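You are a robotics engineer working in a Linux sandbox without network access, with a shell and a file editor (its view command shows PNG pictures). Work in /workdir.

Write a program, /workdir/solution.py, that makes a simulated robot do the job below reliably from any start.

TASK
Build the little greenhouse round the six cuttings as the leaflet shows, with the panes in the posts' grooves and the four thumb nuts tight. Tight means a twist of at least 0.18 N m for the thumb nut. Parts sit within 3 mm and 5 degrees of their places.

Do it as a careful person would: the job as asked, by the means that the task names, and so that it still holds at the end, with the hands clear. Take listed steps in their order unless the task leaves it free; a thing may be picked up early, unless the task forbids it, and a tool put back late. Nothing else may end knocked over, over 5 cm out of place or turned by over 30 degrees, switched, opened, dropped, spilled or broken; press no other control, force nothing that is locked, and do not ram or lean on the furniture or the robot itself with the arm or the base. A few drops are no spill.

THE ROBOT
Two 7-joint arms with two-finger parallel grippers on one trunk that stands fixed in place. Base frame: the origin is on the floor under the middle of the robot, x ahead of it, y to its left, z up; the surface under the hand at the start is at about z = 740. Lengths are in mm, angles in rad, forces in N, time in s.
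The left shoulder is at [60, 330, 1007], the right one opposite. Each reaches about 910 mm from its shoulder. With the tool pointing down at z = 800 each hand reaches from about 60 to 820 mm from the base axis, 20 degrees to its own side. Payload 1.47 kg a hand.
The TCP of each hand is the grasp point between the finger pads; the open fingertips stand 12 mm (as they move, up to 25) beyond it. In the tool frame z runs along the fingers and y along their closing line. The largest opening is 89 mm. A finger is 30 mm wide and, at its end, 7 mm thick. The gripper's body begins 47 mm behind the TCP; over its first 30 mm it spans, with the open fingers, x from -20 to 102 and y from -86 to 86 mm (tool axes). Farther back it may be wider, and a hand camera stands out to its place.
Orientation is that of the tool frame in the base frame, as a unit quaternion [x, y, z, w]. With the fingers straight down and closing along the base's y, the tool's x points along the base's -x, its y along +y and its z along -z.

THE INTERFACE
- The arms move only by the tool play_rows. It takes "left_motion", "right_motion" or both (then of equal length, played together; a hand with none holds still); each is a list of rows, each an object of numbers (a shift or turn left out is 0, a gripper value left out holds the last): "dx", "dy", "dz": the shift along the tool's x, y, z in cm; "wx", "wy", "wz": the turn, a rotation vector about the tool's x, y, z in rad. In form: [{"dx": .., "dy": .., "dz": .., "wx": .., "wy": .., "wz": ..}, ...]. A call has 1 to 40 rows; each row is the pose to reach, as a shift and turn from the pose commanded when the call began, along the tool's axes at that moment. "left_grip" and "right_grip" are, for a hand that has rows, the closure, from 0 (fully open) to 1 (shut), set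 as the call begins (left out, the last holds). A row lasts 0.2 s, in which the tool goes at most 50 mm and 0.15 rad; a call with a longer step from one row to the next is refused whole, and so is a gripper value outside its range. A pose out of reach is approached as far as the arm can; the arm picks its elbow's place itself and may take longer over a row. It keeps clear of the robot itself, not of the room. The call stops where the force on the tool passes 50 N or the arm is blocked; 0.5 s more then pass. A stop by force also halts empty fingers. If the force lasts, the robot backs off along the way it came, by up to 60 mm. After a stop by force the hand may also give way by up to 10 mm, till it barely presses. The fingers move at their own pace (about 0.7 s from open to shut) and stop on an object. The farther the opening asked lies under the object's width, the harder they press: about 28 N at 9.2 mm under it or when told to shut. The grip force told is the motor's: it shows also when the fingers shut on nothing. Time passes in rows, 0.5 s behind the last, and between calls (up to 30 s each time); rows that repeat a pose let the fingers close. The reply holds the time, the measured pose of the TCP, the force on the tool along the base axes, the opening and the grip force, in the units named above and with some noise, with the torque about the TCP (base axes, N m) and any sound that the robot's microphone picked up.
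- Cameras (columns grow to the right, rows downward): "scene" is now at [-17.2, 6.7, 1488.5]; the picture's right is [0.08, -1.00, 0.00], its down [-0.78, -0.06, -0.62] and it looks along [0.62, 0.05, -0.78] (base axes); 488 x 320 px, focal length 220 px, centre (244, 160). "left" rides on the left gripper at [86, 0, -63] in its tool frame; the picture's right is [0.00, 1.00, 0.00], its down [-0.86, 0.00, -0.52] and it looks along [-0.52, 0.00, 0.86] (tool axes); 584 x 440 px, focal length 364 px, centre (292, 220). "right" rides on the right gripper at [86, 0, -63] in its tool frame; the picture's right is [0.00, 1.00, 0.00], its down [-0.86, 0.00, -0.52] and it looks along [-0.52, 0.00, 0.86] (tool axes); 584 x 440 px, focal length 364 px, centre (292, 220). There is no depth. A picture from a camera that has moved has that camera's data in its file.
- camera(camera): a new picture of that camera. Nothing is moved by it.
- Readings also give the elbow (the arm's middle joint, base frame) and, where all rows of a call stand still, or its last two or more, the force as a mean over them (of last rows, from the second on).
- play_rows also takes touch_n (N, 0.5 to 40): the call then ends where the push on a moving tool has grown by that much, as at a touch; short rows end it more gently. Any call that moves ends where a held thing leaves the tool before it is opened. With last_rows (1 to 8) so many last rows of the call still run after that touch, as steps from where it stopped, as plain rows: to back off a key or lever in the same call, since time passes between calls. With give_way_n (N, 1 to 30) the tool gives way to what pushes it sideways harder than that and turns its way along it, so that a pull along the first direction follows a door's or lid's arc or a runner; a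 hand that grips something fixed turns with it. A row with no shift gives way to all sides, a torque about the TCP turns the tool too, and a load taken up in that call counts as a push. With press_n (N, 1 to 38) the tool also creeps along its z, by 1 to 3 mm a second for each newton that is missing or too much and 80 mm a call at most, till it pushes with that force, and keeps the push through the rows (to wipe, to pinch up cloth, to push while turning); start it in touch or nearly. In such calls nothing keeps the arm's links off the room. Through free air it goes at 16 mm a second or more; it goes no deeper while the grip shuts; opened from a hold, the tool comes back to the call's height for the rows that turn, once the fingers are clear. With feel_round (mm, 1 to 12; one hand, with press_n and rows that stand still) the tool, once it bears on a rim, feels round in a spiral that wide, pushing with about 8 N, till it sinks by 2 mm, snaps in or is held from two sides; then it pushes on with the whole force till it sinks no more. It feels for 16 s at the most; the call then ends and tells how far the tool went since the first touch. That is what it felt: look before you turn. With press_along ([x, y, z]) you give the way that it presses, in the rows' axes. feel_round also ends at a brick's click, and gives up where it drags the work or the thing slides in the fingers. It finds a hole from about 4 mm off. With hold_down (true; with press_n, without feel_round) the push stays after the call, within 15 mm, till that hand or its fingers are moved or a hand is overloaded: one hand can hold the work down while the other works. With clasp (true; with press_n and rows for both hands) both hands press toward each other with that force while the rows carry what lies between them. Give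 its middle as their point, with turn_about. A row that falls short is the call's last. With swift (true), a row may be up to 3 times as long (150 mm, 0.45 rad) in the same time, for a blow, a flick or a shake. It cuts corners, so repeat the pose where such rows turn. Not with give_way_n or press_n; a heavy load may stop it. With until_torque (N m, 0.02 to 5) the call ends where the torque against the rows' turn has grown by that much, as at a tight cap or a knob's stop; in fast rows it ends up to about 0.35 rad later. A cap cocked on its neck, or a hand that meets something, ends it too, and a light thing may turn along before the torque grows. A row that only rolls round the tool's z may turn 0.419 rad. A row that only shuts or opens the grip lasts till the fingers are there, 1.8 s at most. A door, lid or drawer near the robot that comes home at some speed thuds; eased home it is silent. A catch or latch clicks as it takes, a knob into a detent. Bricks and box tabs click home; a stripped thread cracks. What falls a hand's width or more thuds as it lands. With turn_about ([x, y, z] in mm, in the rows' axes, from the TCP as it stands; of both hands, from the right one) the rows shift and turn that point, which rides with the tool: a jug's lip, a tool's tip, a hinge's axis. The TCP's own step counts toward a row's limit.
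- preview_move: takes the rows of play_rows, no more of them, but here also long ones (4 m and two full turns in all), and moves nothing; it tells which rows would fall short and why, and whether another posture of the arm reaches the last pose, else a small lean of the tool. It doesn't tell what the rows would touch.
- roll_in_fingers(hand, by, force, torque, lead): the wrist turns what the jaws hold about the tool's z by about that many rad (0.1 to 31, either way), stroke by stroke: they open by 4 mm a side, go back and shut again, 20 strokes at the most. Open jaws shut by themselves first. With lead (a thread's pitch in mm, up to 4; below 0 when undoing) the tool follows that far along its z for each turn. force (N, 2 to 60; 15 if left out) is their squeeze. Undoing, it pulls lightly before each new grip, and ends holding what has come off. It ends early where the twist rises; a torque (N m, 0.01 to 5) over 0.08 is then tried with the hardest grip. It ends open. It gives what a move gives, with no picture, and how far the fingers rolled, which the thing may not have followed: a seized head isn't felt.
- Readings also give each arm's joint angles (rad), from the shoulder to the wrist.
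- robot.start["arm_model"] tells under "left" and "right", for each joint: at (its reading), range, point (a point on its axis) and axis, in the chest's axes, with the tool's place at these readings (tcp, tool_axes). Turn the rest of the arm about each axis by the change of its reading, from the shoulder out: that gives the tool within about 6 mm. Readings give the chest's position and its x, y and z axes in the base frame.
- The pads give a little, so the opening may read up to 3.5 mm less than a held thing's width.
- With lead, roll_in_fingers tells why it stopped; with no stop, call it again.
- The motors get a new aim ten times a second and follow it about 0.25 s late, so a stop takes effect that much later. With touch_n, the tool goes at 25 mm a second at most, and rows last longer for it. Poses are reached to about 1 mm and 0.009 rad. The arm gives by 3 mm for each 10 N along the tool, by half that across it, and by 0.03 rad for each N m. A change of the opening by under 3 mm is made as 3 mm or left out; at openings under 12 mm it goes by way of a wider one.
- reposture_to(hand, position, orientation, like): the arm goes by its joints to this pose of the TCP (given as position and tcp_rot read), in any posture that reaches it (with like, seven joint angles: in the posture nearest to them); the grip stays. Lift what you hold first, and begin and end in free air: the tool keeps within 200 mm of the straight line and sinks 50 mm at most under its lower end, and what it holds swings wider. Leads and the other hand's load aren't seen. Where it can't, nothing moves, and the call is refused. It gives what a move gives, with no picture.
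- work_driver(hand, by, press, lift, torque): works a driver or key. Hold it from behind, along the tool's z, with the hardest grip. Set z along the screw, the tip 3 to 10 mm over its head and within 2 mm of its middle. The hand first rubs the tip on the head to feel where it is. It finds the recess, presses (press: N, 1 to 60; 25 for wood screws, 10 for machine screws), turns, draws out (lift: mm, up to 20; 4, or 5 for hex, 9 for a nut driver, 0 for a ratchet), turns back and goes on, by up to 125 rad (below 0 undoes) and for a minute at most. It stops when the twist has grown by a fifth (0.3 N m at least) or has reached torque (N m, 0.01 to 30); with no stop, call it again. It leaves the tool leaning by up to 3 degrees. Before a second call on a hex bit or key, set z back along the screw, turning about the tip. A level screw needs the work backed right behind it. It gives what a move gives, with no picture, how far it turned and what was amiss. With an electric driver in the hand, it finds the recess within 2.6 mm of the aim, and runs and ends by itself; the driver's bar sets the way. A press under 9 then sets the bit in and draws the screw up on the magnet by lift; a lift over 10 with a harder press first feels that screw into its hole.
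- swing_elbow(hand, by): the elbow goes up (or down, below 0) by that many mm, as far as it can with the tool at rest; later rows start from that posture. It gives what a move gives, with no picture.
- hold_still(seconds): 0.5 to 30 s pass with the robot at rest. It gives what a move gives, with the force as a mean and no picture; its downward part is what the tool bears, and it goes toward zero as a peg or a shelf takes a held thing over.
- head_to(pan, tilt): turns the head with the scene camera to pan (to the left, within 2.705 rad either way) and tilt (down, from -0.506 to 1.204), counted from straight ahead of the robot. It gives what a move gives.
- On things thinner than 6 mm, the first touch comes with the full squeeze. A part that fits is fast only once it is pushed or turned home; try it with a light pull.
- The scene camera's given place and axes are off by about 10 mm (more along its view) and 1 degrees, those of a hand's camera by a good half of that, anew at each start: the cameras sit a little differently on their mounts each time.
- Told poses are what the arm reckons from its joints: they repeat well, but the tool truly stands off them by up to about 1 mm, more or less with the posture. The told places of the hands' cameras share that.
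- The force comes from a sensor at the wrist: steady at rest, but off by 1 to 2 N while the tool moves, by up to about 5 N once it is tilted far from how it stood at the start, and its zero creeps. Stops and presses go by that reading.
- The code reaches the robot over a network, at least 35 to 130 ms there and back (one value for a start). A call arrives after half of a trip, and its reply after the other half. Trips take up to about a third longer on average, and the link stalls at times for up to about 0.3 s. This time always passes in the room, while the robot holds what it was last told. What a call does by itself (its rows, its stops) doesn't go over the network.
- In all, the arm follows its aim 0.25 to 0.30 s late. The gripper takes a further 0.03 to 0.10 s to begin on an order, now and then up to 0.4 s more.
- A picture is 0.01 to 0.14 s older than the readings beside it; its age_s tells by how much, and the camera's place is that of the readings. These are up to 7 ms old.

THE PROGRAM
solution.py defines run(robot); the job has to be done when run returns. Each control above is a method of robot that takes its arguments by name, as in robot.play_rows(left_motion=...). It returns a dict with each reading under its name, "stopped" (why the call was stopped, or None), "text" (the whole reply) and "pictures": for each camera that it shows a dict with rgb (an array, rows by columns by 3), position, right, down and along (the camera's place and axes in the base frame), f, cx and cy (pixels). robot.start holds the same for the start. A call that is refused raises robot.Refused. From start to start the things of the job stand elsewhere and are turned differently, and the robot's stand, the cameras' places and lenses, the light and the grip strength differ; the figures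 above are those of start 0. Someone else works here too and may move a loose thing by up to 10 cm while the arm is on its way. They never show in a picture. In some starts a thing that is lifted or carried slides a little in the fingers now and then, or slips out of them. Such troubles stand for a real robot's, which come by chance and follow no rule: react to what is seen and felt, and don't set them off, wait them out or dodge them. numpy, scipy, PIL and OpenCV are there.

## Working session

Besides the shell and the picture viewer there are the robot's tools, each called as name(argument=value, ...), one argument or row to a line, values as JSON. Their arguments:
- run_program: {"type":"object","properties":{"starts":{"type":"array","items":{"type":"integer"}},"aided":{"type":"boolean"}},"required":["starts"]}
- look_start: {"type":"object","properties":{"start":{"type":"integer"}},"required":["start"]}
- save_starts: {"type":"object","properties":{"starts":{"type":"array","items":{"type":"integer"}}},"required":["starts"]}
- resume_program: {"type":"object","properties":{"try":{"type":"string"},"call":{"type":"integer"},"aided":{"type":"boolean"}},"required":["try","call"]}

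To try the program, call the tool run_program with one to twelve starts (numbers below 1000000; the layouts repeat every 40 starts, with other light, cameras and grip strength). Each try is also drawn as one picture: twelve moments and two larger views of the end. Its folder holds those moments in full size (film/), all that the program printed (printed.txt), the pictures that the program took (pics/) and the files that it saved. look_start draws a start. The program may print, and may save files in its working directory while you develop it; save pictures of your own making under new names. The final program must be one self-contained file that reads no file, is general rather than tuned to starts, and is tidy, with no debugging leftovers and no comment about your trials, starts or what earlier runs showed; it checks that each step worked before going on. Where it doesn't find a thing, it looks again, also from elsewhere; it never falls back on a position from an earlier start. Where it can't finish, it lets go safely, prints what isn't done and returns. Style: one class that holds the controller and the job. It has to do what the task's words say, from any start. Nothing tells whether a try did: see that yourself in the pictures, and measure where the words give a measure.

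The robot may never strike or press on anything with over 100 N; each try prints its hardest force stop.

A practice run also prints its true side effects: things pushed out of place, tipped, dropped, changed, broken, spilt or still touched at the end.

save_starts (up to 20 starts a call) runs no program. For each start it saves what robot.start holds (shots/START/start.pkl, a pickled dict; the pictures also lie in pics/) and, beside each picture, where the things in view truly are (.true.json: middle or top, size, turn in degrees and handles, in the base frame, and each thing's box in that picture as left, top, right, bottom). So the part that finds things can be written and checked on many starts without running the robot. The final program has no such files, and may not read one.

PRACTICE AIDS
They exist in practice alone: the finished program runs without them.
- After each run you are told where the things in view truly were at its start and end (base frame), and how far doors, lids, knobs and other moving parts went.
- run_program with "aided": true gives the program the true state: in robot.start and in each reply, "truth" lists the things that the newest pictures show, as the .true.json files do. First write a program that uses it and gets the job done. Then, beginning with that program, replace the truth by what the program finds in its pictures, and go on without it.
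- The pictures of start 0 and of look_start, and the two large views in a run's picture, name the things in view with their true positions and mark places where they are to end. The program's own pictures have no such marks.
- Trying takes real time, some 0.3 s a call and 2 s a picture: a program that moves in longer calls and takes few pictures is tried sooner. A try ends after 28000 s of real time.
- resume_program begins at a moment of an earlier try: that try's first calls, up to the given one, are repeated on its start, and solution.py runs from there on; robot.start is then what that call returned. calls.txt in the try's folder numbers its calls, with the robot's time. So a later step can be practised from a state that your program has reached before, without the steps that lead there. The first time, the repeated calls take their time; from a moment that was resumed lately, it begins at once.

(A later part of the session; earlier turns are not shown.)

```bash
cd /workdir && sed -n 420,790p src/e_job.py
```

```text
                T, support = fit_seated(near, sort, goal, self.solids(opaque=True))
                log('  at seat', sort.name, support, (inv(goal) @ T)[:3, 3], np.degrees(turn_of(inv(goal) @ T)))  #D
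                if support > sort.enough:
                    self.parts.append(new_part(sort, T, seat if sort is not NUT and sits(inv(goal) @ T) else None))

    def measure_part(self, part, views):
        """Refines the pose of a loose part that should be in view."""
        upright = tilt_of(part.pose) < 3
        slack = (4, 4, 0.5, 0.5, 0.2, 5) if upright else (3, 3, 3, 4, 4, 4)
        edges = part.kind.edges if upright else part.kind.fallen
        T, support = fit(views, edges, part.pose, slack, self.blockers(part), (12, 8, 5, 3, 2))
        last = fit(views[-1:], edges, T, slack, self.blockers(part), (3,))[1]
        log('  measure', part.kind.name, support, last, (T - part.pose)[:3, 3], self.dev_error(part.kind, T))  #D
        self.dev_draw('measure', views[-1], [(edges, T)])  #D
        if min(support, last) < 0.22 or apart(T, part.pose) > 8:
            part.lost = True
            raise Setback(f'a {part.kind.name} is not where it was')
        part.pose = T

    def measure_grip(self, hand, view, slack=None):
        """Refines where the held part sits in the fingers."""
        part = self.held[hand]
        T, support = fit_held(view, part.kind, part.in_hand, slack or part.kind.play)
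        log('  grip', part.kind.name, support, (T @ inv(part.in_hand))[:3, 3], np.degrees(turn_of(T @ inv(part.in_hand))))  #D
        part.in_hand = T

    def measure_pane(self, hand, near):
        """Holds the pane over bare board, near that pose of the tool, and refines where it sits in the fingers."""
        part, things = self.held[hand], self.obstacles()
        shifts = sorted(itertools.product(range(-240, 241, 15), repeat=2), key=norm)
        for T in (at(x, y) @ near for x, y in shifts):
            eye, (corners, out) = (T @ LENS)[:3, 3], pane_end(T, part.kind, part.in_hand)
            rays = np.vstack([corners + way * out for way in np.arange(-8, 15, 4)]) - eye
            spots = eye + rays * (BOARD_Z + 1 - eye[2]) / rays[:, 2:]
            if ((spots[:, :2] > self.board[0] + 10).all() and (spots[:, :2] < self.board[1] - 10).all()
                    and not hidden(eye, spots + 10 * UP, things, 9).any()
                    and reaches(hand, T) and gap(moved(T, self.body(hand)), things) > 8):
                self.travel(hand, T)
                view = self.snap(hand)
                self.measure_grip(hand, view)
                T, support = fit_pane_end(view, part.kind, part.in_hand)
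                log('  end', support, (T @ inv(part.in_hand))[:3, 3], np.degrees(turn_of(T @ inv(part.in_hand)))[1])  #D
                part.in_hand = T if support > 0.5 else part.in_hand
                return

    def base_edges(self):
        """The edges of the base and of the parts on it."""
        return np.vstack([BASE.edges] + [carried(part.seat, part.kind.edges)[::3] for part in self.parts if part.seat is not None])

    def shows_base(self, views, hand, near=None):
        """Refines the base's pose if the views show it."""
        blockers = joined(shrunk(self.solids(opaque=True), 2.5), self.in_view(hand, views))
        T, support = fit(views, self.base_edges(), self.base if near is None else near, (4, 4, 1, 0.1, 0.1, 1.5), blockers)
        log('  base', support, (T - self.base)[:3, 3], T[:3, 3], swing_twist(T)[1])  #D
        if support > 0.2:
            self.base = T
        return support > 0.2

    def measure_base(self, views, hand):
        if not self.shows_base(views, hand):
            raise Setback('the base is not where it was')

    def in_view(self, hand, views):
        """The held part as it stands in the last view."""
        part = self.held[hand]
        return solid() if part is None or part.kind in PANES else moved(views[-1].tool @ part.in_hand, part.kind.solid)

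    def measure_seat(self, hand, goal, views):
        """The held part's place, as exactly as the views show the rod or the grooves that it has to meet."""
        sort, before = self.held[hand].kind, self.base
        if sort is ROOF:
            return goal
        self.measure_base(views, hand)
        goal = levelled(self.base @ inv(before) @ goal, goal[2, 3])
        if sort is NUT:
            tip = at(*goal[:2, 3], self.base[2, 3] + ROD_TIP)
            T, support = fit(views, ROD_EDGES, tip, (1, 1, 0.3, 0.1, 0.1, 0.1), self.in_view(hand, views), (4, 3, 2))
            log('  rod', support, (T - tip)[:3, 3])  #D
            return at(*(T - tip)[:2, 3]) @ goal
        if sort in PANES:
            ends = []
            for side in (1, -1):
                end = carry(goal, (side * (sort.solid[0, 4, 0] + 1), 0, sort.top))
                post = min((self.base @ seat for seat in POST.seats), key=lambda T: norm(T[:3, 3] - end))
                T, support = fit(views, POST.edges, post, (0.7, 0.7, 0.3, 0.2, 0.2, 2), solid(), (3, 2))
                ends.append(carry(T @ inv(post), end))
                log('  groove', support, ends[-1] - end)  #D
            return at(*np.mean(ends, 0)[:2], goal[2, 3]) @ rot('z', bearing(ends[0] - ends[1]))
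        return goal

    # ------------------------------------------------------------ choosing grips

    @staticmethod
    def span(sort, way):
        """How wide the part is between the pads as the tool comes at it."""
        boxes = moved(inv(way.tool), sort.solid)
        return 2 * (abs(boxes[:, 0, 1]) + extents(boxes)[:, 1]).max() if sort is POT else way.width

    def opening_for(self, part, way):
        spare = 22 if tilt_of(part.pose) > 3 else 24 if part.kind in PANES else 13
        return min(OPEN, self.span(part.kind, way) + spare)

    def room_to_take(self, hand, part, way, others):
        """The least clearance while the hand comes at the part, shuts and lifts it."""
        T, wide = part.pose @ way.tool, gripper(self.opening_for(part, way))
        things = joined(others, moved(part.pose, part.kind.solid))
        room = gap(moved(T, wide), things, 8)
        if room < 1 or not reaches(hand, [T @ at(z=-BACK_OFF), at(z=LIFT) @ T]):
            return 0
        return min(room, gap(moved([T @ at(z=-k * BACK_OFF / 3) for k in (1, 2, 3)], wide), things, 8),
                   gap(moved([T, at(z=LIFT / 2) @ T, at(z=LIFT) @ T], gripper(way.width)), others, 8))

    def room_to_put(self, hand, way, goal, things):
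        """The least clearance while the hand lowers the part, lets go and backs off."""
        T = goal.pose @ inv(way.in_hand)
        above = at(z=goal.above) @ T
        if not reaches(hand, [above, T @ at(z=-BACK_OFF)]):
            return 0
        loose = gripper(way.width + RELEASE)
        room = gap(moved(T, loose), things, 8)
        if room < 1:
            return 0
        return min(room, gap(moved([T @ at(z=-k * BACK_OFF / 3) for k in (1, 2, 3)], loose), things, 8),
                   gap(moved([at(z=k * goal.above / 4) @ T for k in (1, 2, 3, 4)], gripper(way.width)), things, 8))

    def plan(self, part, goals, limit, squeeze=0.0, pose=None):
        """The easiest hand, grip and goal by which the part gets to one of the goals, or None.

        With a squeeze the hand may come that much nearer to the other parts than it should.
        With a pose the plan is made as if the part lay there.
        """
        others, best = self.obstacles(part, squeeze=squeeze), None
        part = part if pose is None else new_part(part.kind, pose)
        ways = [way for way in part.kind.grips if (way.square or part.kind in PANES or tilt_of(part.pose) < 45)
                and (part.kind is not NUT or goals[0].seat is None or way.cost == 0)]
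        tools, costs = part.pose @ np.array([way.tool for way in ways]), np.array([way.cost for way in ways])
        poses, more = np.array([goal.pose for goal in goals]), np.array([goal.cost for goal in goals])
        options = [(cost, hand, way) for hand in SIDES for cost, way in zip(costs + self.effort(hand, tools), ways)]
        for cost, hand, way in sorted(options, key=lambda option: option[0]):
            if cost + more.min() >= limit:
                break
            room = self.room_to_take(hand, part, way, others)
            totals = cost + self.effort(hand, poses @ inv(way.in_hand)) + more + 3 / room if room >= 1 else []
            for k in np.argsort(totals)[:40]:
                other = self.room_to_put(hand, way, goals[k], others) if totals[k] + 0.4 < limit else 0
                if other >= 1 and totals[k] + 3 / other < limit:
                    limit = totals[k] + 3 / other
                    best = SimpleNamespace(cost=limit, part=part, hand=hand, way=way, goal=goals[k])
        return best

    def effort(self, hand, poses):
        """The strain of each pose, and more where the hand has failed in a pose like it."""
        costs = strain(hand, poses)
        for T, weight in self.failed[hand]:
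            alike = np.einsum('ij,nij->n', T[:3, :3], poses[:, :3, :3]) > 1 + 2 * np.cos(np.radians(4 * weight))
            costs = costs + weight * (alike & (norm(poses[:, :3, 3] - T[:3, 3], axis=1) < 20 * weight))
        return costs

    def seat_goals(self, sort, seats):
        return [SimpleNamespace(pose=levelled(self.base, BOARD_Z) @ seat @ rot('z', turn), seat=seat, above=sort.above, cost=0.0)
                for seat in seats for turn in sort.turns]

    def parking_goals(self, part):
        """Free spots on the board near the part from which a hand takes it easily to its seat."""
        low, high = self.board
        lying = tilt_of(part.pose) > 45 and part.kind in (POT, POST)
        radius = 50 if lying else norm(part.kind.solid[:, 4, :2], axis=1).max()
        hx, hy = (55, radius) if part.kind in PANES else (radius, radius)
        spots = np.array([(x, y, BOARD_Z) for x in np.arange(low[0] + hx + 8, high[0] - hx, 15)
                          for y in np.arange(low[1] + hy + 8, high[1] - hy - 8, 15)])
        columns = solid(*[block(hx, hy, BOARD_Z + 3, BOARD_Z + 200, x, y) for x, y, _ in spots])
        things = joined(self.obstacles(part), shrunk(self.keep_free, -18))
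        room = gaps(columns, things[(things[:, 0, 2] + extents(things)[:, 2]) > BOARD_Z + 3], 45)
        seats = [(self.base @ seat)[:3, 3] for seat in self.free_seats(part.kind)]
        hand = min(SIDES, key=lambda hand: min(norm(seat - SHOULDERS[hand]) for seat in seats))
        far = norm((spots - SHOULDERS[hand])[:, :2], axis=1)
        costs = norm(spots - part.pose[:3, 3], axis=1) / 300 + ((45 - room) / 20) ** 2 + np.maximum(0, far - 650) / 10
        chosen = []
        for k in np.argsort(costs):
            if room[k] > 8 and len(chosen) < 6 and all(norm(spots[k] - spots[other]) > 50 for other in chosen):
                chosen.append(k)
        if part.kind in PANES:
            return ([board_goal(T @ rot('z', turn), 0.0) for T in self.holders for turn in (0, 180)
                     if gap(moved(T, part.kind.solid), self.solids(part)) > 20]
                    + [board_goal(at(*spots[k]) @ rot('z', turn) @ at(y=np.sign(tilt) * 47) @ rot('x', tilt), costs[k] + 15)
                       for k in chosen for turn in (90, -90) for tilt in (25, -25, 50, -50)])
        stands = [(at(), 0)] + (part.kind.stands if tilt_of(part.pose) > 35 else [])
        goals = []
        for k in chosen:
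            places = [at(*spots[k]) @ rot('z', turn) for turn in range(0, 360, 30)]
            upright = [board_goal(T @ stand, costs[k] + cost) for T in places for stand, cost in stands]
            goals += upright
            for T in [T @ part.kind.lying for T in places] if lying and k in chosen[:4] else []:
                later = self.plan(part, upright, 24, pose=T)
                goals += [board_goal(T @ rot('z', side), later.cost + 2) for side in range(0, 360, 90) if later]
        return goals

    def rod_of(self, nut):
        """The seat, in a list, of the rod on which the nut stands."""
        return [seat for seat in self.free_seats(NUT) if apart(self.base @ seat, nut.pose) < 14
                and norm((self.base @ seat - nut.pose)[:2, 3]) < 4]

    def next_move(self, parts, seats):
        """The easiest move of a part to a seat, or else to a spot from which it can be taken better."""
        best = None
        for part in parts:
            if part.kind is NUT and self.rod_of(part):
                return self.plan(part, self.seat_goals(NUT, self.rod_of(part)), 50)
            if seats and (tilt_of(part.pose) < 6 or part.kind in (*PANES, ROOF)):
                limit = best.cost if best else 9 if part.kind in (POT, POST, NUT) and not part.parked else 50
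                best = self.plan(part, self.seat_goals(part.kind, seats), limit) or best
        for squeeze in (0, 2, 4):
            for part in parts if best is None and not (squeeze and parts[0].kind in PANES) else []:
                goals = self.parking_goals(part) if part.parked < 4 else []
                best = goals and self.plan(part, goals, best.cost if best else 60, squeeze) or best
        best and log('move', best.part.kind.name, best.hand, 'seat' if best.goal.seat is not None else 'park %.0f' % tilt_of(best.goal.pose), 'lean', best.way.lean, best.cost, best.way.cost, best.part.pose[:3, 3] - self.base[:3, 3], tilt_of(best.part.pose), best.goal.pose[:3, 3] - self.base[:3, 3])  #D
        return best

    # ------------------------------------------------------------ taking and putting

    def take(self, hand, part, way):
        """Comes at the part under the camera's eye and grips it."""
        near, views = part.pose @ way.tool @ at(z=-BACK_OFF), []
        if part.kind is NUT:
            views = self.look_from(hand, [near @ rot('z', turn) for turn in (90, -90, 60, -60)], 1)
        if part.kind in PANES:
            views = self.look_from(hand, [near @ at(y=side) for side in (50, -50)], 1)
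        self.travel(hand, near, self.opening_for(part, way))
        views.append(self.snap(hand))
        self.measure_part(part, views)
        self.nudge(hand, views[-1].tool, part.pose @ way.tool @ at(z=10 - BACK_OFF), np.zeros(3))
        blocked = self.nudge(hand, self.tcp(hand), part.pose @ way.tool, np.zeros(3), 5, touch_n=5)
        views.append(self.snap(hand))
        self.measure_part(part, views)
        off = (inv(views[-1].tool) @ part.pose @ way.tool)[:3, 3]
        self.failed[hand].append((views[-1].tool, 2))
        if blocked and off[2] > 5:
            raise Setback(f'the hand met something on its way to a {part.kind.name}')
        if blocked or norm(off) > 0.8:
            self.nudge(hand, views[-1].tool, part.pose @ way.tool @ at(z=-off[2] - 1 if blocked else 0), np.zeros(3), 2)
        width = self.set_fingers(hand, 0)
        log('  shut', width, off, 'BLOCKED' if blocked else '', self.now[hand + '_wrist_force'])  #D
        if not way.width - 4 < width < way.width + (3 if way.square else 12):
            part.lost = True
            raise Setback(f'a {part.kind.name} was not gripped')
        self.failed[hand].pop()
        view = self.snap(hand)
        off = (inv(view.tool) @ part.pose @ way.tool)[:3, 3]
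        self.held[hand], part.in_hand, part.width = part, at(off[0], 0, off[2]) @ way.in_hand, way.width
        if part.kind is NUT:
            self.measure_grip(hand, view, (2, 0.5, 0.01, 0.01, 0.01, 0.01))
        DEV.t_shut, DEV.p_shut = self.now['clock'], part.pose[:3, 3].copy()  #D

    def let_go(self, hand):
        """Opens the fingers a little and draws the hand back."""
        part, self.held[hand] = self.held[hand], None
        part.pose = self.tcp(hand) @ part.in_hand
        self.set_fingers(hand, part.width + RELEASE)
        self.back_off(hand)

    def back_off(self, hand):
        self.shift(hand, -BACK_OFF * self.tcp(hand)[:3, 2], 12)

    def height(self, hand, goal):
        """How far the held part is above its place."""
        return (self.tcp(hand) @ self.held[hand].in_hand)[2, 3] - goal[2, 3]

    def line_up(self, hand, view, goal, height):
        """Brings the held part to a height over its place; tells how far off it was sideways."""
        part = self.held[hand]
        if part.kind is NUT:
            goal = at(*goal[:3, 3]) @ rot('z', swing_twist(view.tool @ part.in_hand)[1])
        off = inv(goal) @ view.tool @ part.in_hand
        log('  off', off[:3, 3], np.degrees(turn_of(off)))  #D
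        self.dev_draw('hover', view, [(part.kind.edges, view.tool @ part.in_hand), (BASE.edges, self.base)] + [(p.kind.edges, self.pose(p)) for p in self.parts if p.seat is not None and p.kind in (POST, ROOF)])  #D
        self.nudge(hand, view.tool, at(z=height) @ goal @ inv(part.in_hand), part.in_hand[:3, 3], 8)
        return abs(off[:2, 3]).max()

    def park(self, hand, goal):
        """Sets the held part down on the board, or a pane between its holders."""
        part = self.held[hand]
        slot = part.kind in PANES and tilt_of(goal) < 5
        entry = HOLDER_TOP if slot else 6
        self.travel(hand, at(z=entry + 10) @ goal @ inv(part.in_hand))
        for probe in PROBES:
            view = self.snap(hand)
            self.measure_grip(hand, view)
            self.line_up(hand, view, goal @ at(*probe), entry + 4)
            self.shift(hand, -(entry + 10) * UP, 2, touch_n=3)
            log('  parked', self.height(hand, goal))  #D
            if not slot or self.height(hand, goal) < 15:
                break
            self.shift(hand, 5 * UP)
        self.let_go(hand)
        part.pose, part.parked = levelled(part.pose, BOARD_Z) if tilt_of(goal) < 45 else goal, part.parked + 1
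        if part.kind is POST or part.kind in PANES and not slot:
            part.lost = self.upset = True
        elif not slot:
            self.measure_part(part, [self.snap(hand)])

    def set_aside(self, hand):
        """Parks the held part with the grip that the hand has on it."""
        part = self.held[hand]
        part.pose, things = self.tcp(hand) @ part.in_hand, self.obstacles()
        goals = self.parking_goals(part)
        costs = [goal.cost + strain(hand, goal.pose @ inv(part.in_hand))[0] for goal in goals]
        for k in np.argsort(costs)[:300]:
            if self.room_to_put(hand, part, goals[k], things) >= 1:
                return self.park(hand, goals[k].pose)
        raise Setback(f'there is no place to set a {part.kind.name} down')

    def enter(self, hand, goal):
        """Tries to start the held part into its seat; draws back if it meets a rim.

        A pane that touches too early has slid down in the fingers, which its camera can hardly see.
        """
        part = self.held[hand]
        sort, start = part.kind, self.height(hand, goal)
        stopped = self.shift(hand, (sort.entry - ENTERED[sort.name] - 1.5 - start) * UP, 1.5, touch_n=3)
        depth = sort.entry - self.height(hand, goal)
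        log('  enter', stopped, depth, self.now[hand + '_wrist_force'], self.now[hand + '_wrist_torque'])  #D
        if not stopped or depth >= ENTERED[sort.name] - 1:
            return True
        self.shift(hand, np.round(max(depth + sort.hover, 4)) * UP, 3)
        if sort in PANES and depth < -2.5:
            part.in_hand = part.in_hand @ at(z=depth)
        return False

    def press(self, hand, goal, radius=0, rock=0):
        """Presses the held part down lightly while moving and rocking it round; tells how far above its place it ends."""
        start = self.tcp(hand)
        places = [at(radius * x, radius * y) @ about(start[:3, 3], step((0, 0, 0), np.radians(rock) * np.array([-y, x, x * y])))
                  @ start for x, y in (ROUND if radius or rock else [(0, 0)] * 3) for _ in range(2)]
        self.play(hand, places, start, press_n=2.5, press_along=(-start[2, :3]).tolist())
        log('  press', radius, rock, self.height(hand, goal), (self.tcp(hand) - start)[:3, 3], self.now[hand + '_wrist_force'])  #D
        return self.height(hand, goal)

    def look_from(self, hand, poses, count=9):
        """Pictures from the first few of these poses of the tool that are within reach and clear."""
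        views = []
        for T in poses:
            if len(views) < count and reaches(hand, T) and gap(moved(T, self.body(hand)), self.obstacles()) > 4:
                self.travel(hand, T)
                views.append(self.snap(hand))
        return views

    def insert(self, hand, goal):
        """Lines the held part up over its seat and starts it in; returns its place as last seen."""
        part = self.held[hand]
        sort, views = part.kind, []
        above = at(z=sort.above) @ goal @ inv(part.in_hand)
        if sort in PANES:
            views = self.look_from(hand, [above @ at(y=side) for side in (60, -60)])
        if sort is NUT:
            views = self.look_from(hand, [above @ rot('z', turn) for turn in (90, -90, 60, -60)], 1)
        afresh = sort in PANES and sees_end(sort.solid[0, 4, 0], part.in_hand)
        for attempt, probe in enumerate(PROBES[:4] if afresh else PROBES):
            if afresh:
                self.measure_pane(hand, above)
            if afresh or attempt == 0:
                self.travel(hand, at(z=sort.above) @ goal @ inv(part.in_hand))
            for look in range(4):
                views = views[:3] + [self.snap(hand)]
                self.measure_grip(hand, views[-1])
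                goal = self.measure_seat(hand, goal, views)
                if self.line_up(hand, views[-1], goal @ at(*probe), sort.entry + sort.hover) < 0.8 and (look or attempt):
                    break
            if sort is NUT or self.enter(hand, goal):
                return goal
        raise Setback(f'a {sort.name} does not go into its seat')
```

```bash
cd /workdir && sed -n 790,1112p src/e_job.py; cat src/z_dev.py
```

```text
    def settle(self, hand, goal):
        """Works the held part down until it sits, or a nut until it stands on its thread.

        A part that has slid in the fingers may seem to stop a little short; the picture afterwards decides.
        """
        sort = self.held[hand].kind
        low, force = (8.0, 4) if sort is NUT else (2.3, 9)
        for attempt, (radius, rock) in enumerate(JIGGLES):
            if radius or rock:
                self.press(hand, goal, *((max(radius, 1), 0) if sort is NUT else (radius, rock)))
            if attempt == 0 or self.height(hand, goal) > low:
                stopped = self.shift(hand, -(self.height(hand, goal) + 4) * UP, 4, touch_n=force)
                log('  touched', stopped, self.height(hand, goal), self.now[hand + '_wrist_force'])  #D
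            if self.press(hand, goal) >= low and attempt == 1:
                self.measure_grip(hand, self.snap(hand))
            if self.height(hand, goal) < low:
                return
        if self.height(hand, goal) > (10.5 if sort is NUT else 12):
            raise Setback(f'a {sort.name} does not go home')

    def tighten(self, hand, goal):
        """Rolls the nut that stands on its rod down until it is tight, and leaves it."""
        part, self.held[hand] = self.held[hand], None
        part.lost = True
        for _ in range(6):
            stopped = self.call('roll_in_fingers', hand=hand, by=25, lead=1, torque=NUT_TORQUE)['stopped'] or ''
            part.pose = self.tcp(hand) @ part.in_hand
            height = part.pose[2, 3] - goal[2, 3]
            log('  rolled', stopped, height, self.now[hand + '_grip_width'], self.now['text'][-25:].split()[-1])  #D
            if stopped or height < -3:
                break
        self.set_fingers(hand, part.width + 10)
        self.back_off(hand)
        if 'torque' not in stopped:
            raise Setback(f'a thumb nut is not tight ({stopped})')
        part.lost = False

    def confirm(self, hand, part, seat):
        """Checks in pictures that the part which the hand has just left sits in its seat."""
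        views, start = [self.snap(hand)], self.tcp(hand)
        for turn in (70, -70, None):
            if part.kind is not ROOF:
                self.shows_base(views, hand)
            goal = self.base @ seat
            T, support = fit_seated(views, part.kind, goal, self.solids(part, opaque=True))
            off = inv(goal) @ T
            self.dev_draw('done', views[-1], [(part.kind.edges, T)])  #D
            log('  confirm', part.kind.name, support, off[:3, 3], np.degrees(turn_of(off)), self.dev_error(part.kind, T))  #D
            if support > 0.25 and sits(off):
                part.seat = seat
                return
            views += self.look_from(hand, [at(z=15) @ start @ rot('z', turn)]) if turn else []
        part.pose, part.lost = T, support < 0.35
        raise Setback(f'a {part.kind.name} does not sit')

    def carry_out(self, move):
        hand, part, goal, seat = move.hand, move.part, move.goal.pose, move.goal.seat
        if part.kind is ROOF and seat is not None:
            before = self.base
            self.view_base(hand, at(z=ROOF.above) @ goal @ inv(move.way.in_hand))
            goal = levelled(self.base @ inv(before) @ goal, goal[2, 3])
        self.take(hand, part, move.way)
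        if not (part.kind is NUT and self.rod_of(part)):
            if seat is None:
                return self.park(hand, goal)
            goal = self.insert(hand, goal)
        self.settle(hand, goal)
        if part.kind is NUT:
            self.tighten(hand, goal)
        else:
            self.let_go(hand)
        self.confirm(hand, part, seat)

    def view_base(self, hand, near):
        """Measures the base with the empty hand from round about a pose."""
        views = []
        for shift in ((-40, 0, -60), (30, 0, -40), (0, 0, -20)):
            if reaches(hand, near @ at(*shift)):
                self.travel(hand, near @ at(*shift), OPEN)
                views.append(self.snap(hand))
        self.measure_base(views, hand)

    # ------------------------------------------------------------ a pane that lies flat

    def way_to_brink(self, part):
        """Two straight shifts that bring the pane to where it juts out over the table's edge, and the room that they need."""
        sort, (low, high) = part.kind, self.board
        flat, middle = laid_flat(sort, part.pose), middle_of(sort, part.pose) * (1, 1, 0)
        things, brink = self.obstacles(part, *self.loose(NUT)), low[0] + sort.top / 2 - OVERHANG
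        things = things[things[:, 0, 2] + extents(things)[:, 2] > BOARD_Z + 1]
        goals = self.seat_goals(sort, self.free_seats(sort)) + self.parking_goals(part)

        def swept(T, way):
            return moved([at(*shift) @ T for shift in np.linspace((0, 0, 0), way, 2 + int(norm(way) / 8))], sort.solid)

        def clear(T, way):
            room = gaps(swept(T, way), things, 5)
            return (room >= np.minimum(room[0] - 1 + 0.5 * np.arange(len(room)), 4)).all()

        firsts = [np.array([x, y, 0.0]) for x, y in itertools.product(range(-180, 181, 30), repeat=2)
                  if x == y == 0 or middle[0] + x > brink + 20 and low[1] + 50 < middle[1] + y < high[1] - 50]
        firsts = [first for first in firsts if clear(part.pose, first)]
        ends = [np.array([brink - middle[0], y, 0.0]) for y in range(-400, 401, 25) if low[1] + 50 < middle[1] + y < high[1] - 50]
        for end in sorted(ends, key=norm):
            ways = sorted(firsts, key=lambda first: norm(first) + norm(end - first) + 30 * first.any())
            for first in [first for first in ways if first.any() or end[0] < -20 or not end[1]]:
                if clear(at(*first) @ flat if first.any() else part.pose, end - first):
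                    if gap(moved(at(*end) @ flat, sort.solid), things) > 3 and self.plan(part, goals, 50, pose=at(*end) @ flat):
                        return first if first.any() else end, joined(swept(part.pose, first), swept(at(*first) @ flat, end - first))
                    break
        return None, None

    def press_for(self, part, way):
        """A hand and a pose in which its shut fingers can press on the pane and go that way with it, or None."""
        things, options = self.obstacles(part), []
        for x, z in itertools.product((0, 25, -25, 45, -45), (0, 18, -18, 33, -33)):
            point = carry(part.pose, (x, 0, part.kind.top / 2 + z)) + 5 * UP
            for side, lean in itertools.product(range(0, 360, 30), (0, 12, 24)) if point[0] + way[0] > self.board[0][0] + 22 else []:
                T = grip(point, side, lean, 0, depth=-15 * np.sin(np.radians(lean))).tool
                path = np.array([at(*(k * way + height * UP)) @ T for k, height in ((0, 40), (0, 0), (1, 0), (1, 40))])
                options += [(self.effort(hand, path).mean() + np.hypot(x, z) / 12, hand, path) for hand in SIDES]
        for cost, hand, path in sorted(options, key=lambda option: option[0]):
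            poses = np.concatenate([np.linspace(A, B, 8) for A, B in zip(path, path[1:])])
            if np.isfinite(cost) and gap(moved(poses, gripper(0)), things) > 3:
                return hand, path[0]
        return None

    def drag(self, part):
        """Draws a pane that lies flat toward the table's edge, where it can be taken by its faces; tells if it could."""
        way, room = self.way_to_brink(part) if abs(part.pose[2, 1]) > 0.75 else (None, None)
        log('drag', way)  #D
        if way is None or norm(way) < 1.5:
            return False
        nuts = [nut for nut in self.loose(NUT) if gap(moved(nut.pose, NUT.solid), room) < 6]
        if nuts:
            before, self.keep_free = self.keep_free, joined(self.keep_free, room)
            move, self.keep_free = self.next_move(nuts, []), before
            return move is not None and not self.carry_out(move)
        for share in (1, 0.6, 0.3):
            leg = share * way * min(1, 150 / norm(way))
            hand, above = self.press_for(part, leg) or (None, None)
            if hand is not None:
                self.travel(hand, above, 0)
                self.shift(hand, -55 * UP, 4, touch_n=3)
                start = self.tcp(hand)
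                poses = [at(*shift) @ start for shift in np.linspace((0, 0, 0), leg, 2 + int(norm(leg) / 7))]
                self.play(hand, [start] * 4 + poses + poses[-1:] * 2, start, press_n=6, press_along=(-start[2, :3]).tolist())
                self.shift(hand, 45 * UP, 8)
                part.pose = at(*leg) @ laid_flat(part.kind, part.pose)
                self.measure_part(part, self.look(hand, middle_of(part.kind, part.pose), 220, (0, 70, -70)))
                return True
        return False

    # ------------------------------------------------------------ the job

    def empty_hands(self):
        """Gets both hands empty and clear of things."""
        for hand in SIDES:
            if self.held[hand] is not None:
                self.set_aside(hand)
            elif gap(moved(self.tcp(hand), self.body(hand)), self.obstacles()) < 15:
                self.set_fingers(hand, max(self.opening[hand], self.now[hand + '_grip_width'] + RELEASE))
                self.back_off(hand)

    def check_base(self):
        """Finds the base afresh, in case it has been moved; it is taken to be in place if something hides it."""
        hand, before = 'left' if self.base[1, 3] > 0 else 'right', self.base
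        views = self.look(hand, carry(self.base, BASE_TOP * UP), 400, (0, 60))
        if views and not self.shows_base(views, hand):
            T, support = self.sight_base(views, before)
            if support > 0.3 and self.shows_base(views, hand, levelled(T, BOARD_Z)):
                self.base_home = at(*(self.base - before)[:2, 3]) @ self.base_home

    def work_off(self, pending, act):
        """Acts until nothing is pending; after a setback it first finds what has gone astray."""
        troubles, seated = 0, 0
        while True:
            try:
                if self.upset:
                    self.empty_hands()
                    self.check_base()
                    self.find_lost()
                    self.upset = False
                if not pending():
                    return
                act()
            except Setback as trouble:
                print('Setback:', trouble)
                log('SETBACK', trouble)  #D
                self.dev_setback(trouble)  #D
                count = sum(part.seat is not None for part in self.parts)
                troubles, seated, self.upset = 1 if count > seated else troubles + 1, max(count, seated), True
                if troubles > PATIENCE:
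                    raise

    def move_one(self, *choices):
        """Makes the easiest move for the first of these pairs of parts and seats that allows one."""
        for parts, seats in choices:
            move = self.next_move(parts, seats)
            if move is not None:
                return self.carry_out(move)
            if parts and parts[0].kind in PANES and self.drag(parts[0]):
                return None
        raise Setback('no hand can take the next part')

    def working_place(self):
        """The nearest place of the base at which an upright hand reaches each nut."""
        for back in range(0, 200, 5):
            base = at(x=-back) @ self.base
            tools = [at(*carry(base @ seat, (0, 0, NUT.above + 45))) @ DOWN for seat in NUT.seats]
            if all(max(arm_state(hand, T)[0][0] for hand in SIDES) > 14 for T in tools):
                break
        return base

    def pinch_for(self, goal, grips):
        """A hand and one of the grips that serve to slide the base to the goal."""
        things = joined(self.fixtures, self.solids(), moved(self.base, BASE.solid[1:]))
        options = [(way.cost + self.effort(hand, np.array([T @ way.tool @ at(z=z) for T in (self.base, goal) for z in (0, -90)])).sum(),
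                    hand, way) for hand in SIDES for way in grips]
        for cost, hand, way in sorted(options, key=lambda option: option[0]):
            poses = [self.base @ way.tool @ at(z=-z) for z in range(0, 91, 30)]
            if np.isfinite(cost) and gap(moved(poses, gripper(way.width + 16)), things) > 2:
                return hand, way
        raise Setback('no hand can take hold of the base')

    def near_base(self, sort, margin):
        """The loose parts that lie within a margin of where the base is or is to go."""
        return [part for part in self.loose(sort) if gap(moved(part.pose, sort.solid), self.keep_free, 99) < margin]

    def clear_way(self):
        """Parks a nut that lies in the base's way, or puts a pot that does into a pocket."""
        self.move_one((self.near_base(POT, 12), self.free_seats(POT)[::-1][:3]), (self.near_base(NUT, 6), []),
                      (self.loose(POT), self.free_seats(POT)[2:]))

    def slide_base(self, goal, grips, ease=0):
        """Slides the base to the goal; with ease the hand rises so far and takes weight off it."""
        hand, way = self.pinch_for(goal, grips)
        self.travel(hand, self.base @ way.tool @ at(z=-90), way.width + 16)
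        view = self.snap(hand)
        self.measure_base([view], hand)
        if self.nudge(hand, view.tool, self.base @ way.tool, np.zeros(3), 5, touch_n=5):
            raise Setback('the hand met something on its way to the base')
        width = self.set_fingers(hand, 0)
        self.shift(hand, ease * UP)
        for _ in range(3):
            start, before = self.tcp(hand), levelled(self.base, BOARD_Z)
            stopped = self.nudge(hand, start, levelled(goal, BOARD_Z) @ inv(before) @ start, np.zeros(3), 6)
            log('  slid', width, stopped, self.now[hand + '_wrist_force'], self.now[hand + '_wrist_torque'])  #D
            self.base = levelled(self.tcp(hand) @ inv(start) @ before, BOARD_Z)
            if stopped or not self.shows_base([self.snap(hand)], hand) or norm((goal - self.base)[:2, 3]) < 1.2:
                break
        self.shift(hand, -ease * UP)
        self.set_fingers(hand, way.width + 16)
        self.shift(hand, -90 * self.tcp(hand)[:3, 2], 12)
        self.measure_base([self.snap(hand)], hand)

    def bring_near(self):
        """Draws the base to where all its rods are within reach."""
        goal = self.working_place()
        self.keep_free = moved(goal, solid((-96, 96 + apart(goal, self.base), -124, 124, 0, 200)))
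        self.work_off(lambda: (self.base - goal)[0, 3] > 4,
                      lambda: self.clear_way() if self.near_base(POT, 12) + self.near_base(NUT, 6) else self.slide_base(goal, RIB_GRIPS))

    def install(self, *sorts):
        """Puts all the parts of these sorts in their places."""
        def act():
            if not any(map(self.loose, sorts)):
                self.find_missing()
            parts = [part for sort in sorts for part in self.loose(sort)]
            if not parts:
                raise Setback(f'a {next(filter(self.missing, sorts)).name} was not found')
            fallen_or_in_front = sorted(parts, key=lambda part: (tilt_of(part.pose) < 6, part.pose[0, 3]))
            groups = [[part] for part in fallen_or_in_front] if sorts == PANES else [parts]
            self.move_one(*[(group, self.free_seats(group[0].kind)) for group in groups])

        if POST in sorts:
            self.work_off(lambda: self.near_base(NUT, 25), lambda: self.move_one((self.near_base(NUT, 25), [])))
        self.work_off(lambda: any(map(self.free_seats, sorts)), act)

    def finish(self):
        """Slides the greenhouse back by its handle to where its base stood, and takes the hands away."""
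        for _ in range(2):
            try:
                if norm((self.base_home - self.base)[:2, 3]) > 2.2:
                    self.slide_base(self.base_home, HANDLE_GRIPS, 3)
            except Setback as trouble:
                print('Setback:', trouble)
                self.empty_hands()
                self.check_base()
        self.rest(*SIDES)

    def give_up(self, trouble):
        """Lets go of whatever is held, takes the hands away and tells what isn't done."""
        for way_out in (self.empty_hands, self.lay_down, lambda: self.rest(*SIDES)):
            try:
                way_out()
            except Setback as more:
                print('Setback:', more)
        print('Stopped:', trouble)
        for sort in filter(self.free_seats, STEPS):
            print(f'Not done: {len(self.free_seats(sort))} x {sort.name}')

    def lay_down(self):
        """Lowers what a hand still holds until it touches, and lets go of it."""
        for hand in SIDES:
            if self.held[hand] is not None:
                self.shift(hand, (TABLE_Z - self.tcp(hand)[2, 3]) * UP, 5, touch_n=3)
                self.let_go(hand)

    def stages(self):
        return [self.survey, self.bring_near] + [lambda sorts=sorts: self.install(*sorts) for sorts in ((POT,), (POST,), PANES, (ROOF,), (NUT,))] + [self.finish]


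def run(robot):
    job = Greenhouse(robot)
    try:
        for stage in job.stages():
            stage()
    except Setback as trouble:
        job.give_up(trouble)
    else:
        print('The greenhouse is built and its four nuts are tight.')


# ======== development only
import pickle, os, time, re
np.set_printoptions(linewidth=220, suppress=True, precision=2)
DEV = SimpleNamespace(file=None, truth=[], calls=0, pics=0, draw=True, job=None, max_setbacks=3, cheat=True, drop=None, drop_at=None, rng=np.random.default_rng(5), setbacks=0)


def log(*words):
    text = ' '.join('%.2f' % w if isinstance(w, float) else str(w) for w in words)
    text = re.sub(r'stopped in row (\d+) \(\w+ hand\): the force on the tool changed[^\[]*?(line[^\[]*?)?(?= -?\d|$| \[)', r'touch@\1', text)
    text = re.sub(r' +', ' ', text).replace('[ ', '[').replace(' ]', ']')
    if DEV.file is None:
        print(text)
    else:
        DEV.file.write('%d %.0fs %s\n' % (DEV.calls, DEV.job.now.get('clock', 0), text)); DEV.file.flush()


class Proxy:
    def __init__(self, robot):
        self.r, self.start, self.Refused = robot, robot.start, robot.Refused

    def __getattr__(self, name):
        def call(**k):
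            DEV.calls += 1
            out = getattr(self.r, name)(**k)
            DEV.pics += len(out.get('pictures') or {})
            if name != 'camera':
                with open('joints.txt', 'a') as f:
                    for h in SIDES:
                        if h + '_motion' in k or k.get('hand') == h:
                            f.write('%d %s %s %s %s\n' % (DEV.calls, h, np.round(out[h + '_position']), np.round(np.degrees(out[h + '_joint angles'])), np.round(out[h + '_elbow'])))
            if out.get('truth'):
                DEV.truth = out['truth']
            if out.get('stopped') and 'touch_n' not in k:
                log('    stop', name, out['stopped'])
            if out.get('sound'):
                log('    sound', out['sound'])
            return out
        return call


def dev_error(self, sort, T):
    c = carry(T, [0, 0, {'cutting': 42, 'roof': 16}.get(sort.name, sort.top / 2)])
    near = [t for t in DEV.truth if sort.name in t['name']]
    if not near:
        return ''
    t = min(near, key=lambda t: norm(c - t['centre']))
    period = {'cutting': 90, 'post': 360, 'thumb nut': 1}.get(sort.name, 180)
    yaw = wrap(bearing(T[:3, 0]) + (90 if sort is ROOF else 0) - t['yaw'], period)
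    return 'err %s yaw %.0f tilt %.0f/%.0f' % (np.round(c - t['centre'], 1), yaw, tilt_of(T), t['tilt']) if norm(c - t['centre']) < 40 else 'err far'


def dev_draw(self, tag, view, items):
    if not DEV.draw:
        return
    im = np.clip(view.image, 0, 255).astype('u1').copy()
    for edges, T in items:
        P, _, _, s = facing(view.pose[:3, 3], edges, T)
        for u in project(view, P[s])[0]:
            if abs(u).max() < 3000:
                cv2.circle(im, tuple(np.round(u * 16).astype(int).tolist()), 9, (255, 0, 0), -1, cv2.LINE_AA, 4)
    cv2.imwrite('o%03d_%s.jpg' % (DEV.calls, tag), im[:, :, ::-1], [cv2.IMWRITE_JPEG_QUALITY, 90])


def light(view):
    return SimpleNamespace(**{**vars(view), 'slopes': None, 'image': view.image.astype(np.float16)})


def dev_study(self, sort, place, views):
    pickle.dump((sort.name, place, [light(v) for v in views], DEV.truth, self.blockers()), open('study%03d.pkl' % DEV.calls, 'wb'))


def dev_setback(self, trouble):
    DEV.setbacks += 1
    if DEV.setbacks > DEV.max_setbacks or str(trouble).endswith(('was not found', 'next part')) and DEV.setbacks > 0 and getattr(DEV, 'last', 0) == str(trouble):
        raise RuntimeError('too many: %s' % trouble)
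    DEV.last = str(trouble)
    if 0:
        raise RuntimeError('too many: %s' % trouble)


def dev_refind(self):
    for part in [p for p in self.parts if p.lost and DEV.truth]:
        k = part.kind
        others = [carry(self.pose(p), [0, 0, {'cutting': 42, 'roof': 16}.get(k.name, k.top / 2)]) for p in self.parts if p.kind is k and p is not part]
        near = [t for t in DEV.truth if k.name in t['name'] and all(norm(c - t['centre']) > 12 for c in others) and norm((t['centre'] - part.pose[:3, 3])[:2]) < 200]
        log('TRUE', [(t['centre'], t['yaw'], t['tilt']) for t in near])


def dev_view(self, hand, view):
    with open('views.pkl', 'ab') as f:
        part = self.held[hand]
        pickle.dump(dict(n=DEV.calls, hand=hand, pose=view.pose, tool=view.tool, balance=self.balance[hand], w=self.now[hand + '_grip_width'], base=self.base, truth=DEV.truth,
                         held=part and (part.kind.name, part.in_hand),
                         parts=[(p.kind.name, self.pose(p), p.seat is not None) for p in self.parts]), f)


def dev_route(self, hand, start, goal, way, poses, things):
    part = self.held[hand]
    if apart(start, goal) > 100:
        h = bottoms(poses @ part.in_hand, part.kind.solid) - BOARD_Z
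        log('  route', 'low' if len(way) > 2 else 'HIGH', len(poses), 'harm %.0f' % self.harm(hand, poses, things), np.round(h[::3]).astype(int))


real_take, real_play = Greenhouse.take, Greenhouse.play


def take(self, hand, part, way):
    DEV.drop_at = None
    real_take(self, hand, part, way)
    plan = (DEV.drop or {}).get(part.kind.name)
    if isinstance(plan, list):
        DEV.drop_at = plan.pop(0) if plan else None
    elif plan and DEV.rng.random() < plan:
        DEV.drop_at = int(DEV.rng.integers(3, 32))


def play(self, hand, poses, start=None, opening=None, **options):
    part, poses = self.held[hand], list(poses)
    if part is None or DEV.drop_at is None or options or opening is not None:
        DEV.drop_at = None if options else DEV.drop_at
        return real_play(self, hand, poses, start, opening, **options)
    if len(poses) < DEV.drop_at:
        DEV.drop_at -= len(poses)
        return real_play(self, hand, poses, start)
    real_play(self, hand, poses[:DEV.drop_at], start)
    DEV.drop_at, self.held[hand], part.pose, part.lost = None, None, self.tcp(hand) @ part.in_hand, True
    real_play(self, hand, [self.tcp(hand)] * 4, opening=part.width + 14)
    log('DROP', part.kind.name, part.pose[:3, 3] - self.base[:3, 3], tilt_of(part.pose))
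    raise Setback(f'a {part.kind.name} was dropped')


for f in (take, play, dev_route, dev_error, dev_draw, dev_study, dev_setback, dev_view, dev_refind):
    setattr(Greenhouse, f.__name__, f)


def dev_save(job, name):
    saved = {key: value for key, value in vars(job).items() if key != 'robot'}
    saved['now'] = {key: value for key, value in job.now.items() if key != 'pictures'}
    saved['parts'] = [SimpleNamespace(**{**vars(p), 'kind': p.kind.name, 'seat': None if p.seat is None else [s is p.seat for s in p.kind.seats].index(True)}) for p in job.parts]
    saved['held'] = {h: p and [q is p for q in job.parts].index(True) for h, p in job.held.items()}
    saved['counts'] = DEV.calls, DEV.pics
    pickle.dump(saved, open(name, 'wb'))


def dev_load(job, state):
    saved = pickle.load(open(state, 'rb'))
    DEV.calls, DEV.pics = saved.pop('counts')
    vars(job).update(saved)
    for part in job.parts:
        part.kind = next(k for k in STEPS if k.name == part.kind)
        part.seat = None if part.seat is None else part.kind.seats[part.seat]
    job.held = {h: None if k is None else job.parts[k] for h, k in job.held.items()}
    if job.board:
        job.fixtures = joined(job.fixtures[:1], furniture(*job.board), job.fixtures[9:])


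def dev_run(robot, first=0, last=99, state=None, script=None, **options):
    vars(DEV).update(options)
    DEV.rng = np.random.default_rng(options.get('seed', int(robot.start['left_position'][0] * 10)))
    job = DEV.job = Greenhouse(Proxy(robot))
    DEV.file = open('log.txt', 'w')
    DEV.t_shut, DEV.p_shut = 0, 0
    if state:
        dev_load(job, state)
    try:
        if script:
            import exp
            eval(script, vars(exp), {'job': job})
        for k, stage in list(enumerate(job.stages()))[first:last + 1]:
            t = time.process_time()
            stage()
            dev_save(job, 'state%d.pkl' % k)
            log('== stage', k, 'done; cpu %.0f' % (time.process_time() - t))
        print('ok')
    except Exception as e:
        import traceback
        DEV.file.write(traceback.format_exc()); DEV.file.flush()
        print('FAILED', repr(e)[:200])
    dev_save(job, 'end.pkl')
    print('calls', DEV.calls)
```

```bash
cd /workdir && ls runs | tail -4; d=$(ls -d runs/035*); tail -62 $d/log.txt | cut -c1-170; ls $d/*.jpg | tail -12; cat m.py
```

```text
032_start178
033_start163
034_start163
035_start163
758 1344s  press 0 2.50 61.67 [-0.9 0.6 0.3] [-0.2, -2.8, 1.9]
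759 1345s  touched touch@4 60.84 [0.7, -0.8, 0.2]
760 1347s  press 0 0 60.96 [-0.7 0.4 0.3] [0.8, -2.7, 2.2]
761 1352s  press 3 0 60.93 [0. 0.2 0.3] [1.0, -2.4, 2.4]
762 1353s  touched touch@4 59.89 [0.6, -3.1, 0.4]
763 1355s  press 0 0 59.94 [-0.6 0.1 0.3] [0.7, -3.1, 2.5]
763 1355s SETBACK a long pane does not go home
763 1355s  route low 34 harm 104 [129 140 139 138 135 59 17 18 19 26 33 32]
767 1368s  grip long pane 0.25 [0. -0.32 -0.] [0.03 -0. -0.11]
767 1368s  off [-0.41 1.37 31.34] [0.09 0.04 -0.32]
769 1370s  parked 20.01
771 1371s  grip long pane 0.29 [-0. 0.17 -0.] [-0.18 0. 0.21]
771 1371s  off [-0.23 -0.57 23.61] [-0.11 -0.04 0.23]
773 1376s  parked -2.49
780 1390s  base 0.58 [1.23 0.61 0.92] [619.3 16.28 749.61] 0.44
780 1390s move long pane right seat lean -10 6.16 4.00 [81.49 -300.51 -0.61] 0.00 [75. 0.57 21.39]
785 1399s  measure long pane 0.41 0.47 [-1.28 0.41 -0.63] err [-0.3 11.2 -0.6] yaw -0 tilt 1/2
788 1403s  measure long pane 0.58 0.75 [0.77 -5.65 -0.06] err [0.1 5.6 -0.7] yaw -0 tilt 1/2
790 1406s  shut 2.90 [-5.42 0.23 -0.27] [1.1, -0.1, -0.5]
791 1406s  route low 35 harm 99 [38 29 23 18 17 16 17 56 134 139 134 149]
797 1420s  grip long pane 0.67 [-0. -0.05 0.] [0.08 -0. -0.04]
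797 1420s  base 0.56 [-0.59 0.2 -0.69] [618.71 16.48 748.92] 0.43
797 1420s  groove 0.79 [0.08 0.23 -0.1]
797 1420s  groove 0.64 [0.28 -0.23 -0.07]
797 1420s  off [0.21 0.21 126.18] [0.13 0.11 0.1]
799 1421s  grip long pane 0.71 [-0. 0.01 0.] [0.04 -0. -0.]
799 1421s  base 0.55 [0.04 -0.1 0.02] [618.74 16.39 748.94] 0.45
799 1421s  groove 0.80 [0.21 0.22 -0.23]
799 1421s  groove 0.61 [0.33 -0.23 -0.07]
799 1421s  off [0.96 0.29 104.73] [0.18 0.1 0.12]
801 1422s  grip long pane 0.68 [-0. 0.01 0.] [0.01 -0. 0.01]
801 1422s  base 0.56 [-0.03 -0.07 0.07] [618.71 16.31 749.01] 0.45
801 1422s  groove 0.80 [0.26 0.21 -0.31]
801 1422s  groove 0.60 [0.37 -0.26 -0.08]
801 1422s  off [-0.19 -0.06 103.4] [0.17 0.08 0.12]
803 1426s  enter touch@9 -0.50 [0.7, -1.2, -0.4] [-0.03, 0.05, -0.02]
807 1429s  grip long pane 0.72 [-0. 0.01 0.] [0.01 -0. 0.01]
807 1429s  base 0.56 [0.04 -0.02 0.07] [618.75 16.29 749.07] 0.45
807 1429s  groove 0.80 [0.22 0.18 -0.32]
807 1429s  groove 0.59 [0.34 -0.26 -0.09]
807 1429s  off [0.12 0.33 127.4] [0.21 0.25 -0.37]
809 1433s  enter touch@5 -6.78 [0.7, -1.1, -0.8] [0.01, 0.08, -0.01]
813 1436s  grip long pane 0.63 [-0. -0.03 -0.] [-0.03 -0. 0.]
813 1436s  base 0.56 [0.02 -0.01 -0.01] [618.77 16.29 749.07] 0.45
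813 1436s  groove 0.80 [0.26 0.18 -0.33]
813 1436s  groove 0.59 [0.35 -0.23 -0.08]
813 1436s  off [0.66 0.07 126.99] [0.12 -0.23 0.19]
815 1441s  enter None 8.07 [0.5, -1.5, 1.1] [0.25, 0.09, 0.03]
816 1443s  touched touch@7 69.21 [0.4, -1.0, -1.3]
817 1445s  press 0 0 66.15 [0.5 0.7 -4.4] [0.6, -0.9, 2.0]
818 1449s  touched touch@17 16.30 [0.8, 0.6, -1.2]
819 1450s  press 0 0 14.73 [0.4 0.9 -1.9] [0.6, 2.4, 1.9]
820 1450s  grip long pane 0.08 [-0. 0.05 -0.] [0.03 -0. -0.]
821 1456s  press 2 0 14.35 [0. 0.1 -0.6] [1.3, 3.0, 1.3]
822 1457s  touched touch@5 12.47 [0.4, 1.9, 0.1]
823 1459s  press 0 0 12.48 [0.6 -0.1 0.] [0.5, 2.7, 1.9]
824 1464s  press 0 1.50 11.48 [-0.3 0.7 -1.2] [1.4, 3.3, 1.1]
825 1465s  touched None 0.54 [0.0, 3.1, 3.8]
826 1467s  press 0 0 0.20 [0. 0. -0.1] [0.2, 3.5, 2.0]
829 1471s  base 0.54 [0.09 0.67 0.06] [618.86 16.95 749.13] 0.46
829 1471s  confirm long pane 0.66 [-0. 0.09 -0.21] [-0.62 -0.18 1.2] err far
829 1471s == stage 4 done; cpu 38
runs/035_start163/o739_hover.jpg
runs/035_start163/o741_hover.jpg
runs/035_start163/o767_hover.jpg
runs/035_start163/o771_hover.jpg
runs/035_start163/o785_measure.jpg
runs/035_start163/o788_measure.jpg
runs/035_start163/o797_hover.jpg
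runs/035_start163/o799_hover.jpg
runs/035_start163/o801_hover.jpg
runs/035_start163/o807_hover.jpg
runs/035_start163/o813_hover.jpg
runs/035_start163/o829_done.jpg
import sys,glob,cv2,numpy as np
run=glob.glob('/workdir/runs/%03d_*%s'%(int(sys.argv[1].split(':')[0]),sys.argv[1].split(':')[1] if ':' in sys.argv[1] else ''))[0]; ims=[]
for a in sys.argv[2:]:
    f=(sorted(glob.glob(run+'/o%03d_*.jpg'%int(a[1:]))) if a[0]=='o' else [])or sorted(glob.glob(run+'/pics/%03d_*.png'%int(a.lstrip('o'))))
    im=cv2.imread(f[0]); im=cv2.resize(im,(584,440)); cv2.putText(im,a,(4,16),0,.55,(0,255,255),2); ims.append(im)
c=3 if len(ims)!=4 else 2
while len(ims)%c and len(ims)>c: ims.append(0*ims[0])
cv2.imwrite('/workdir/v/a.png',np.vstack([np.hstack(ims[i:i+c]) for i in range(0,len(ims),c)]))
```

```bash
cd /workdir && python3 m.py 35 o788 o813 819 o829; ls runs/035_start163 | head -20; ls runs/035_start163/pics | tail -8
```

```text
calls.txt
end.pkl
film
film.png
joints.txt
log.txt
o522_measure.jpg
o525_measure.jpg
o537_hover.jpg
o539_hover.jpg
o563_hover.jpg
o589_measure.jpg
o592_measure.jpg
o604_hover.jpg
o606_hover.jpg
o613_done.jpg
o617_measure.jpg
o657_measure.jpg
o662_measure.jpg
o665_measure.jpg
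871_right.json
871_right.png
877_right.json
877_right.png
884_right.json
884_right.png
893_right.json
893_right.pngTraceback (most recent call last):
  File "/workdir/m.py", line 5, in <module>
    im=cv2.imread(f[0]); im=cv2.resize(im,(584,440)); cv2.putText(im,a,(4,16),0,.55,(0,255,255),2); ims.append(im)
                  ~^^^
IndexError: list index out of range
```

View /workdir/v/a.png

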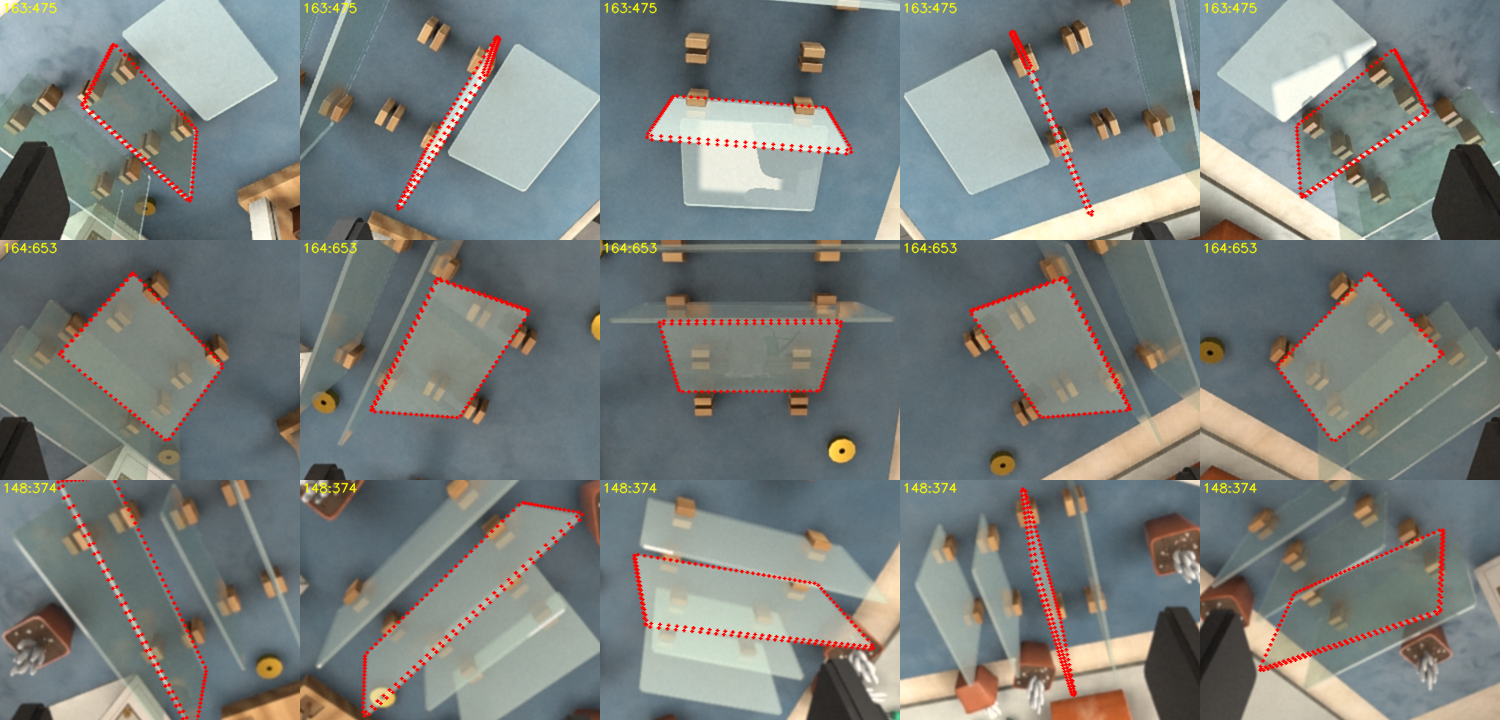

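```bash
cd /workdir && ls runs/035_start163/pics | grep png | tail -4; python3 m.py 35 o788 o813 884 o829
```

```text
871_right.png
877_right.png
884_right.png
893_right.png
```

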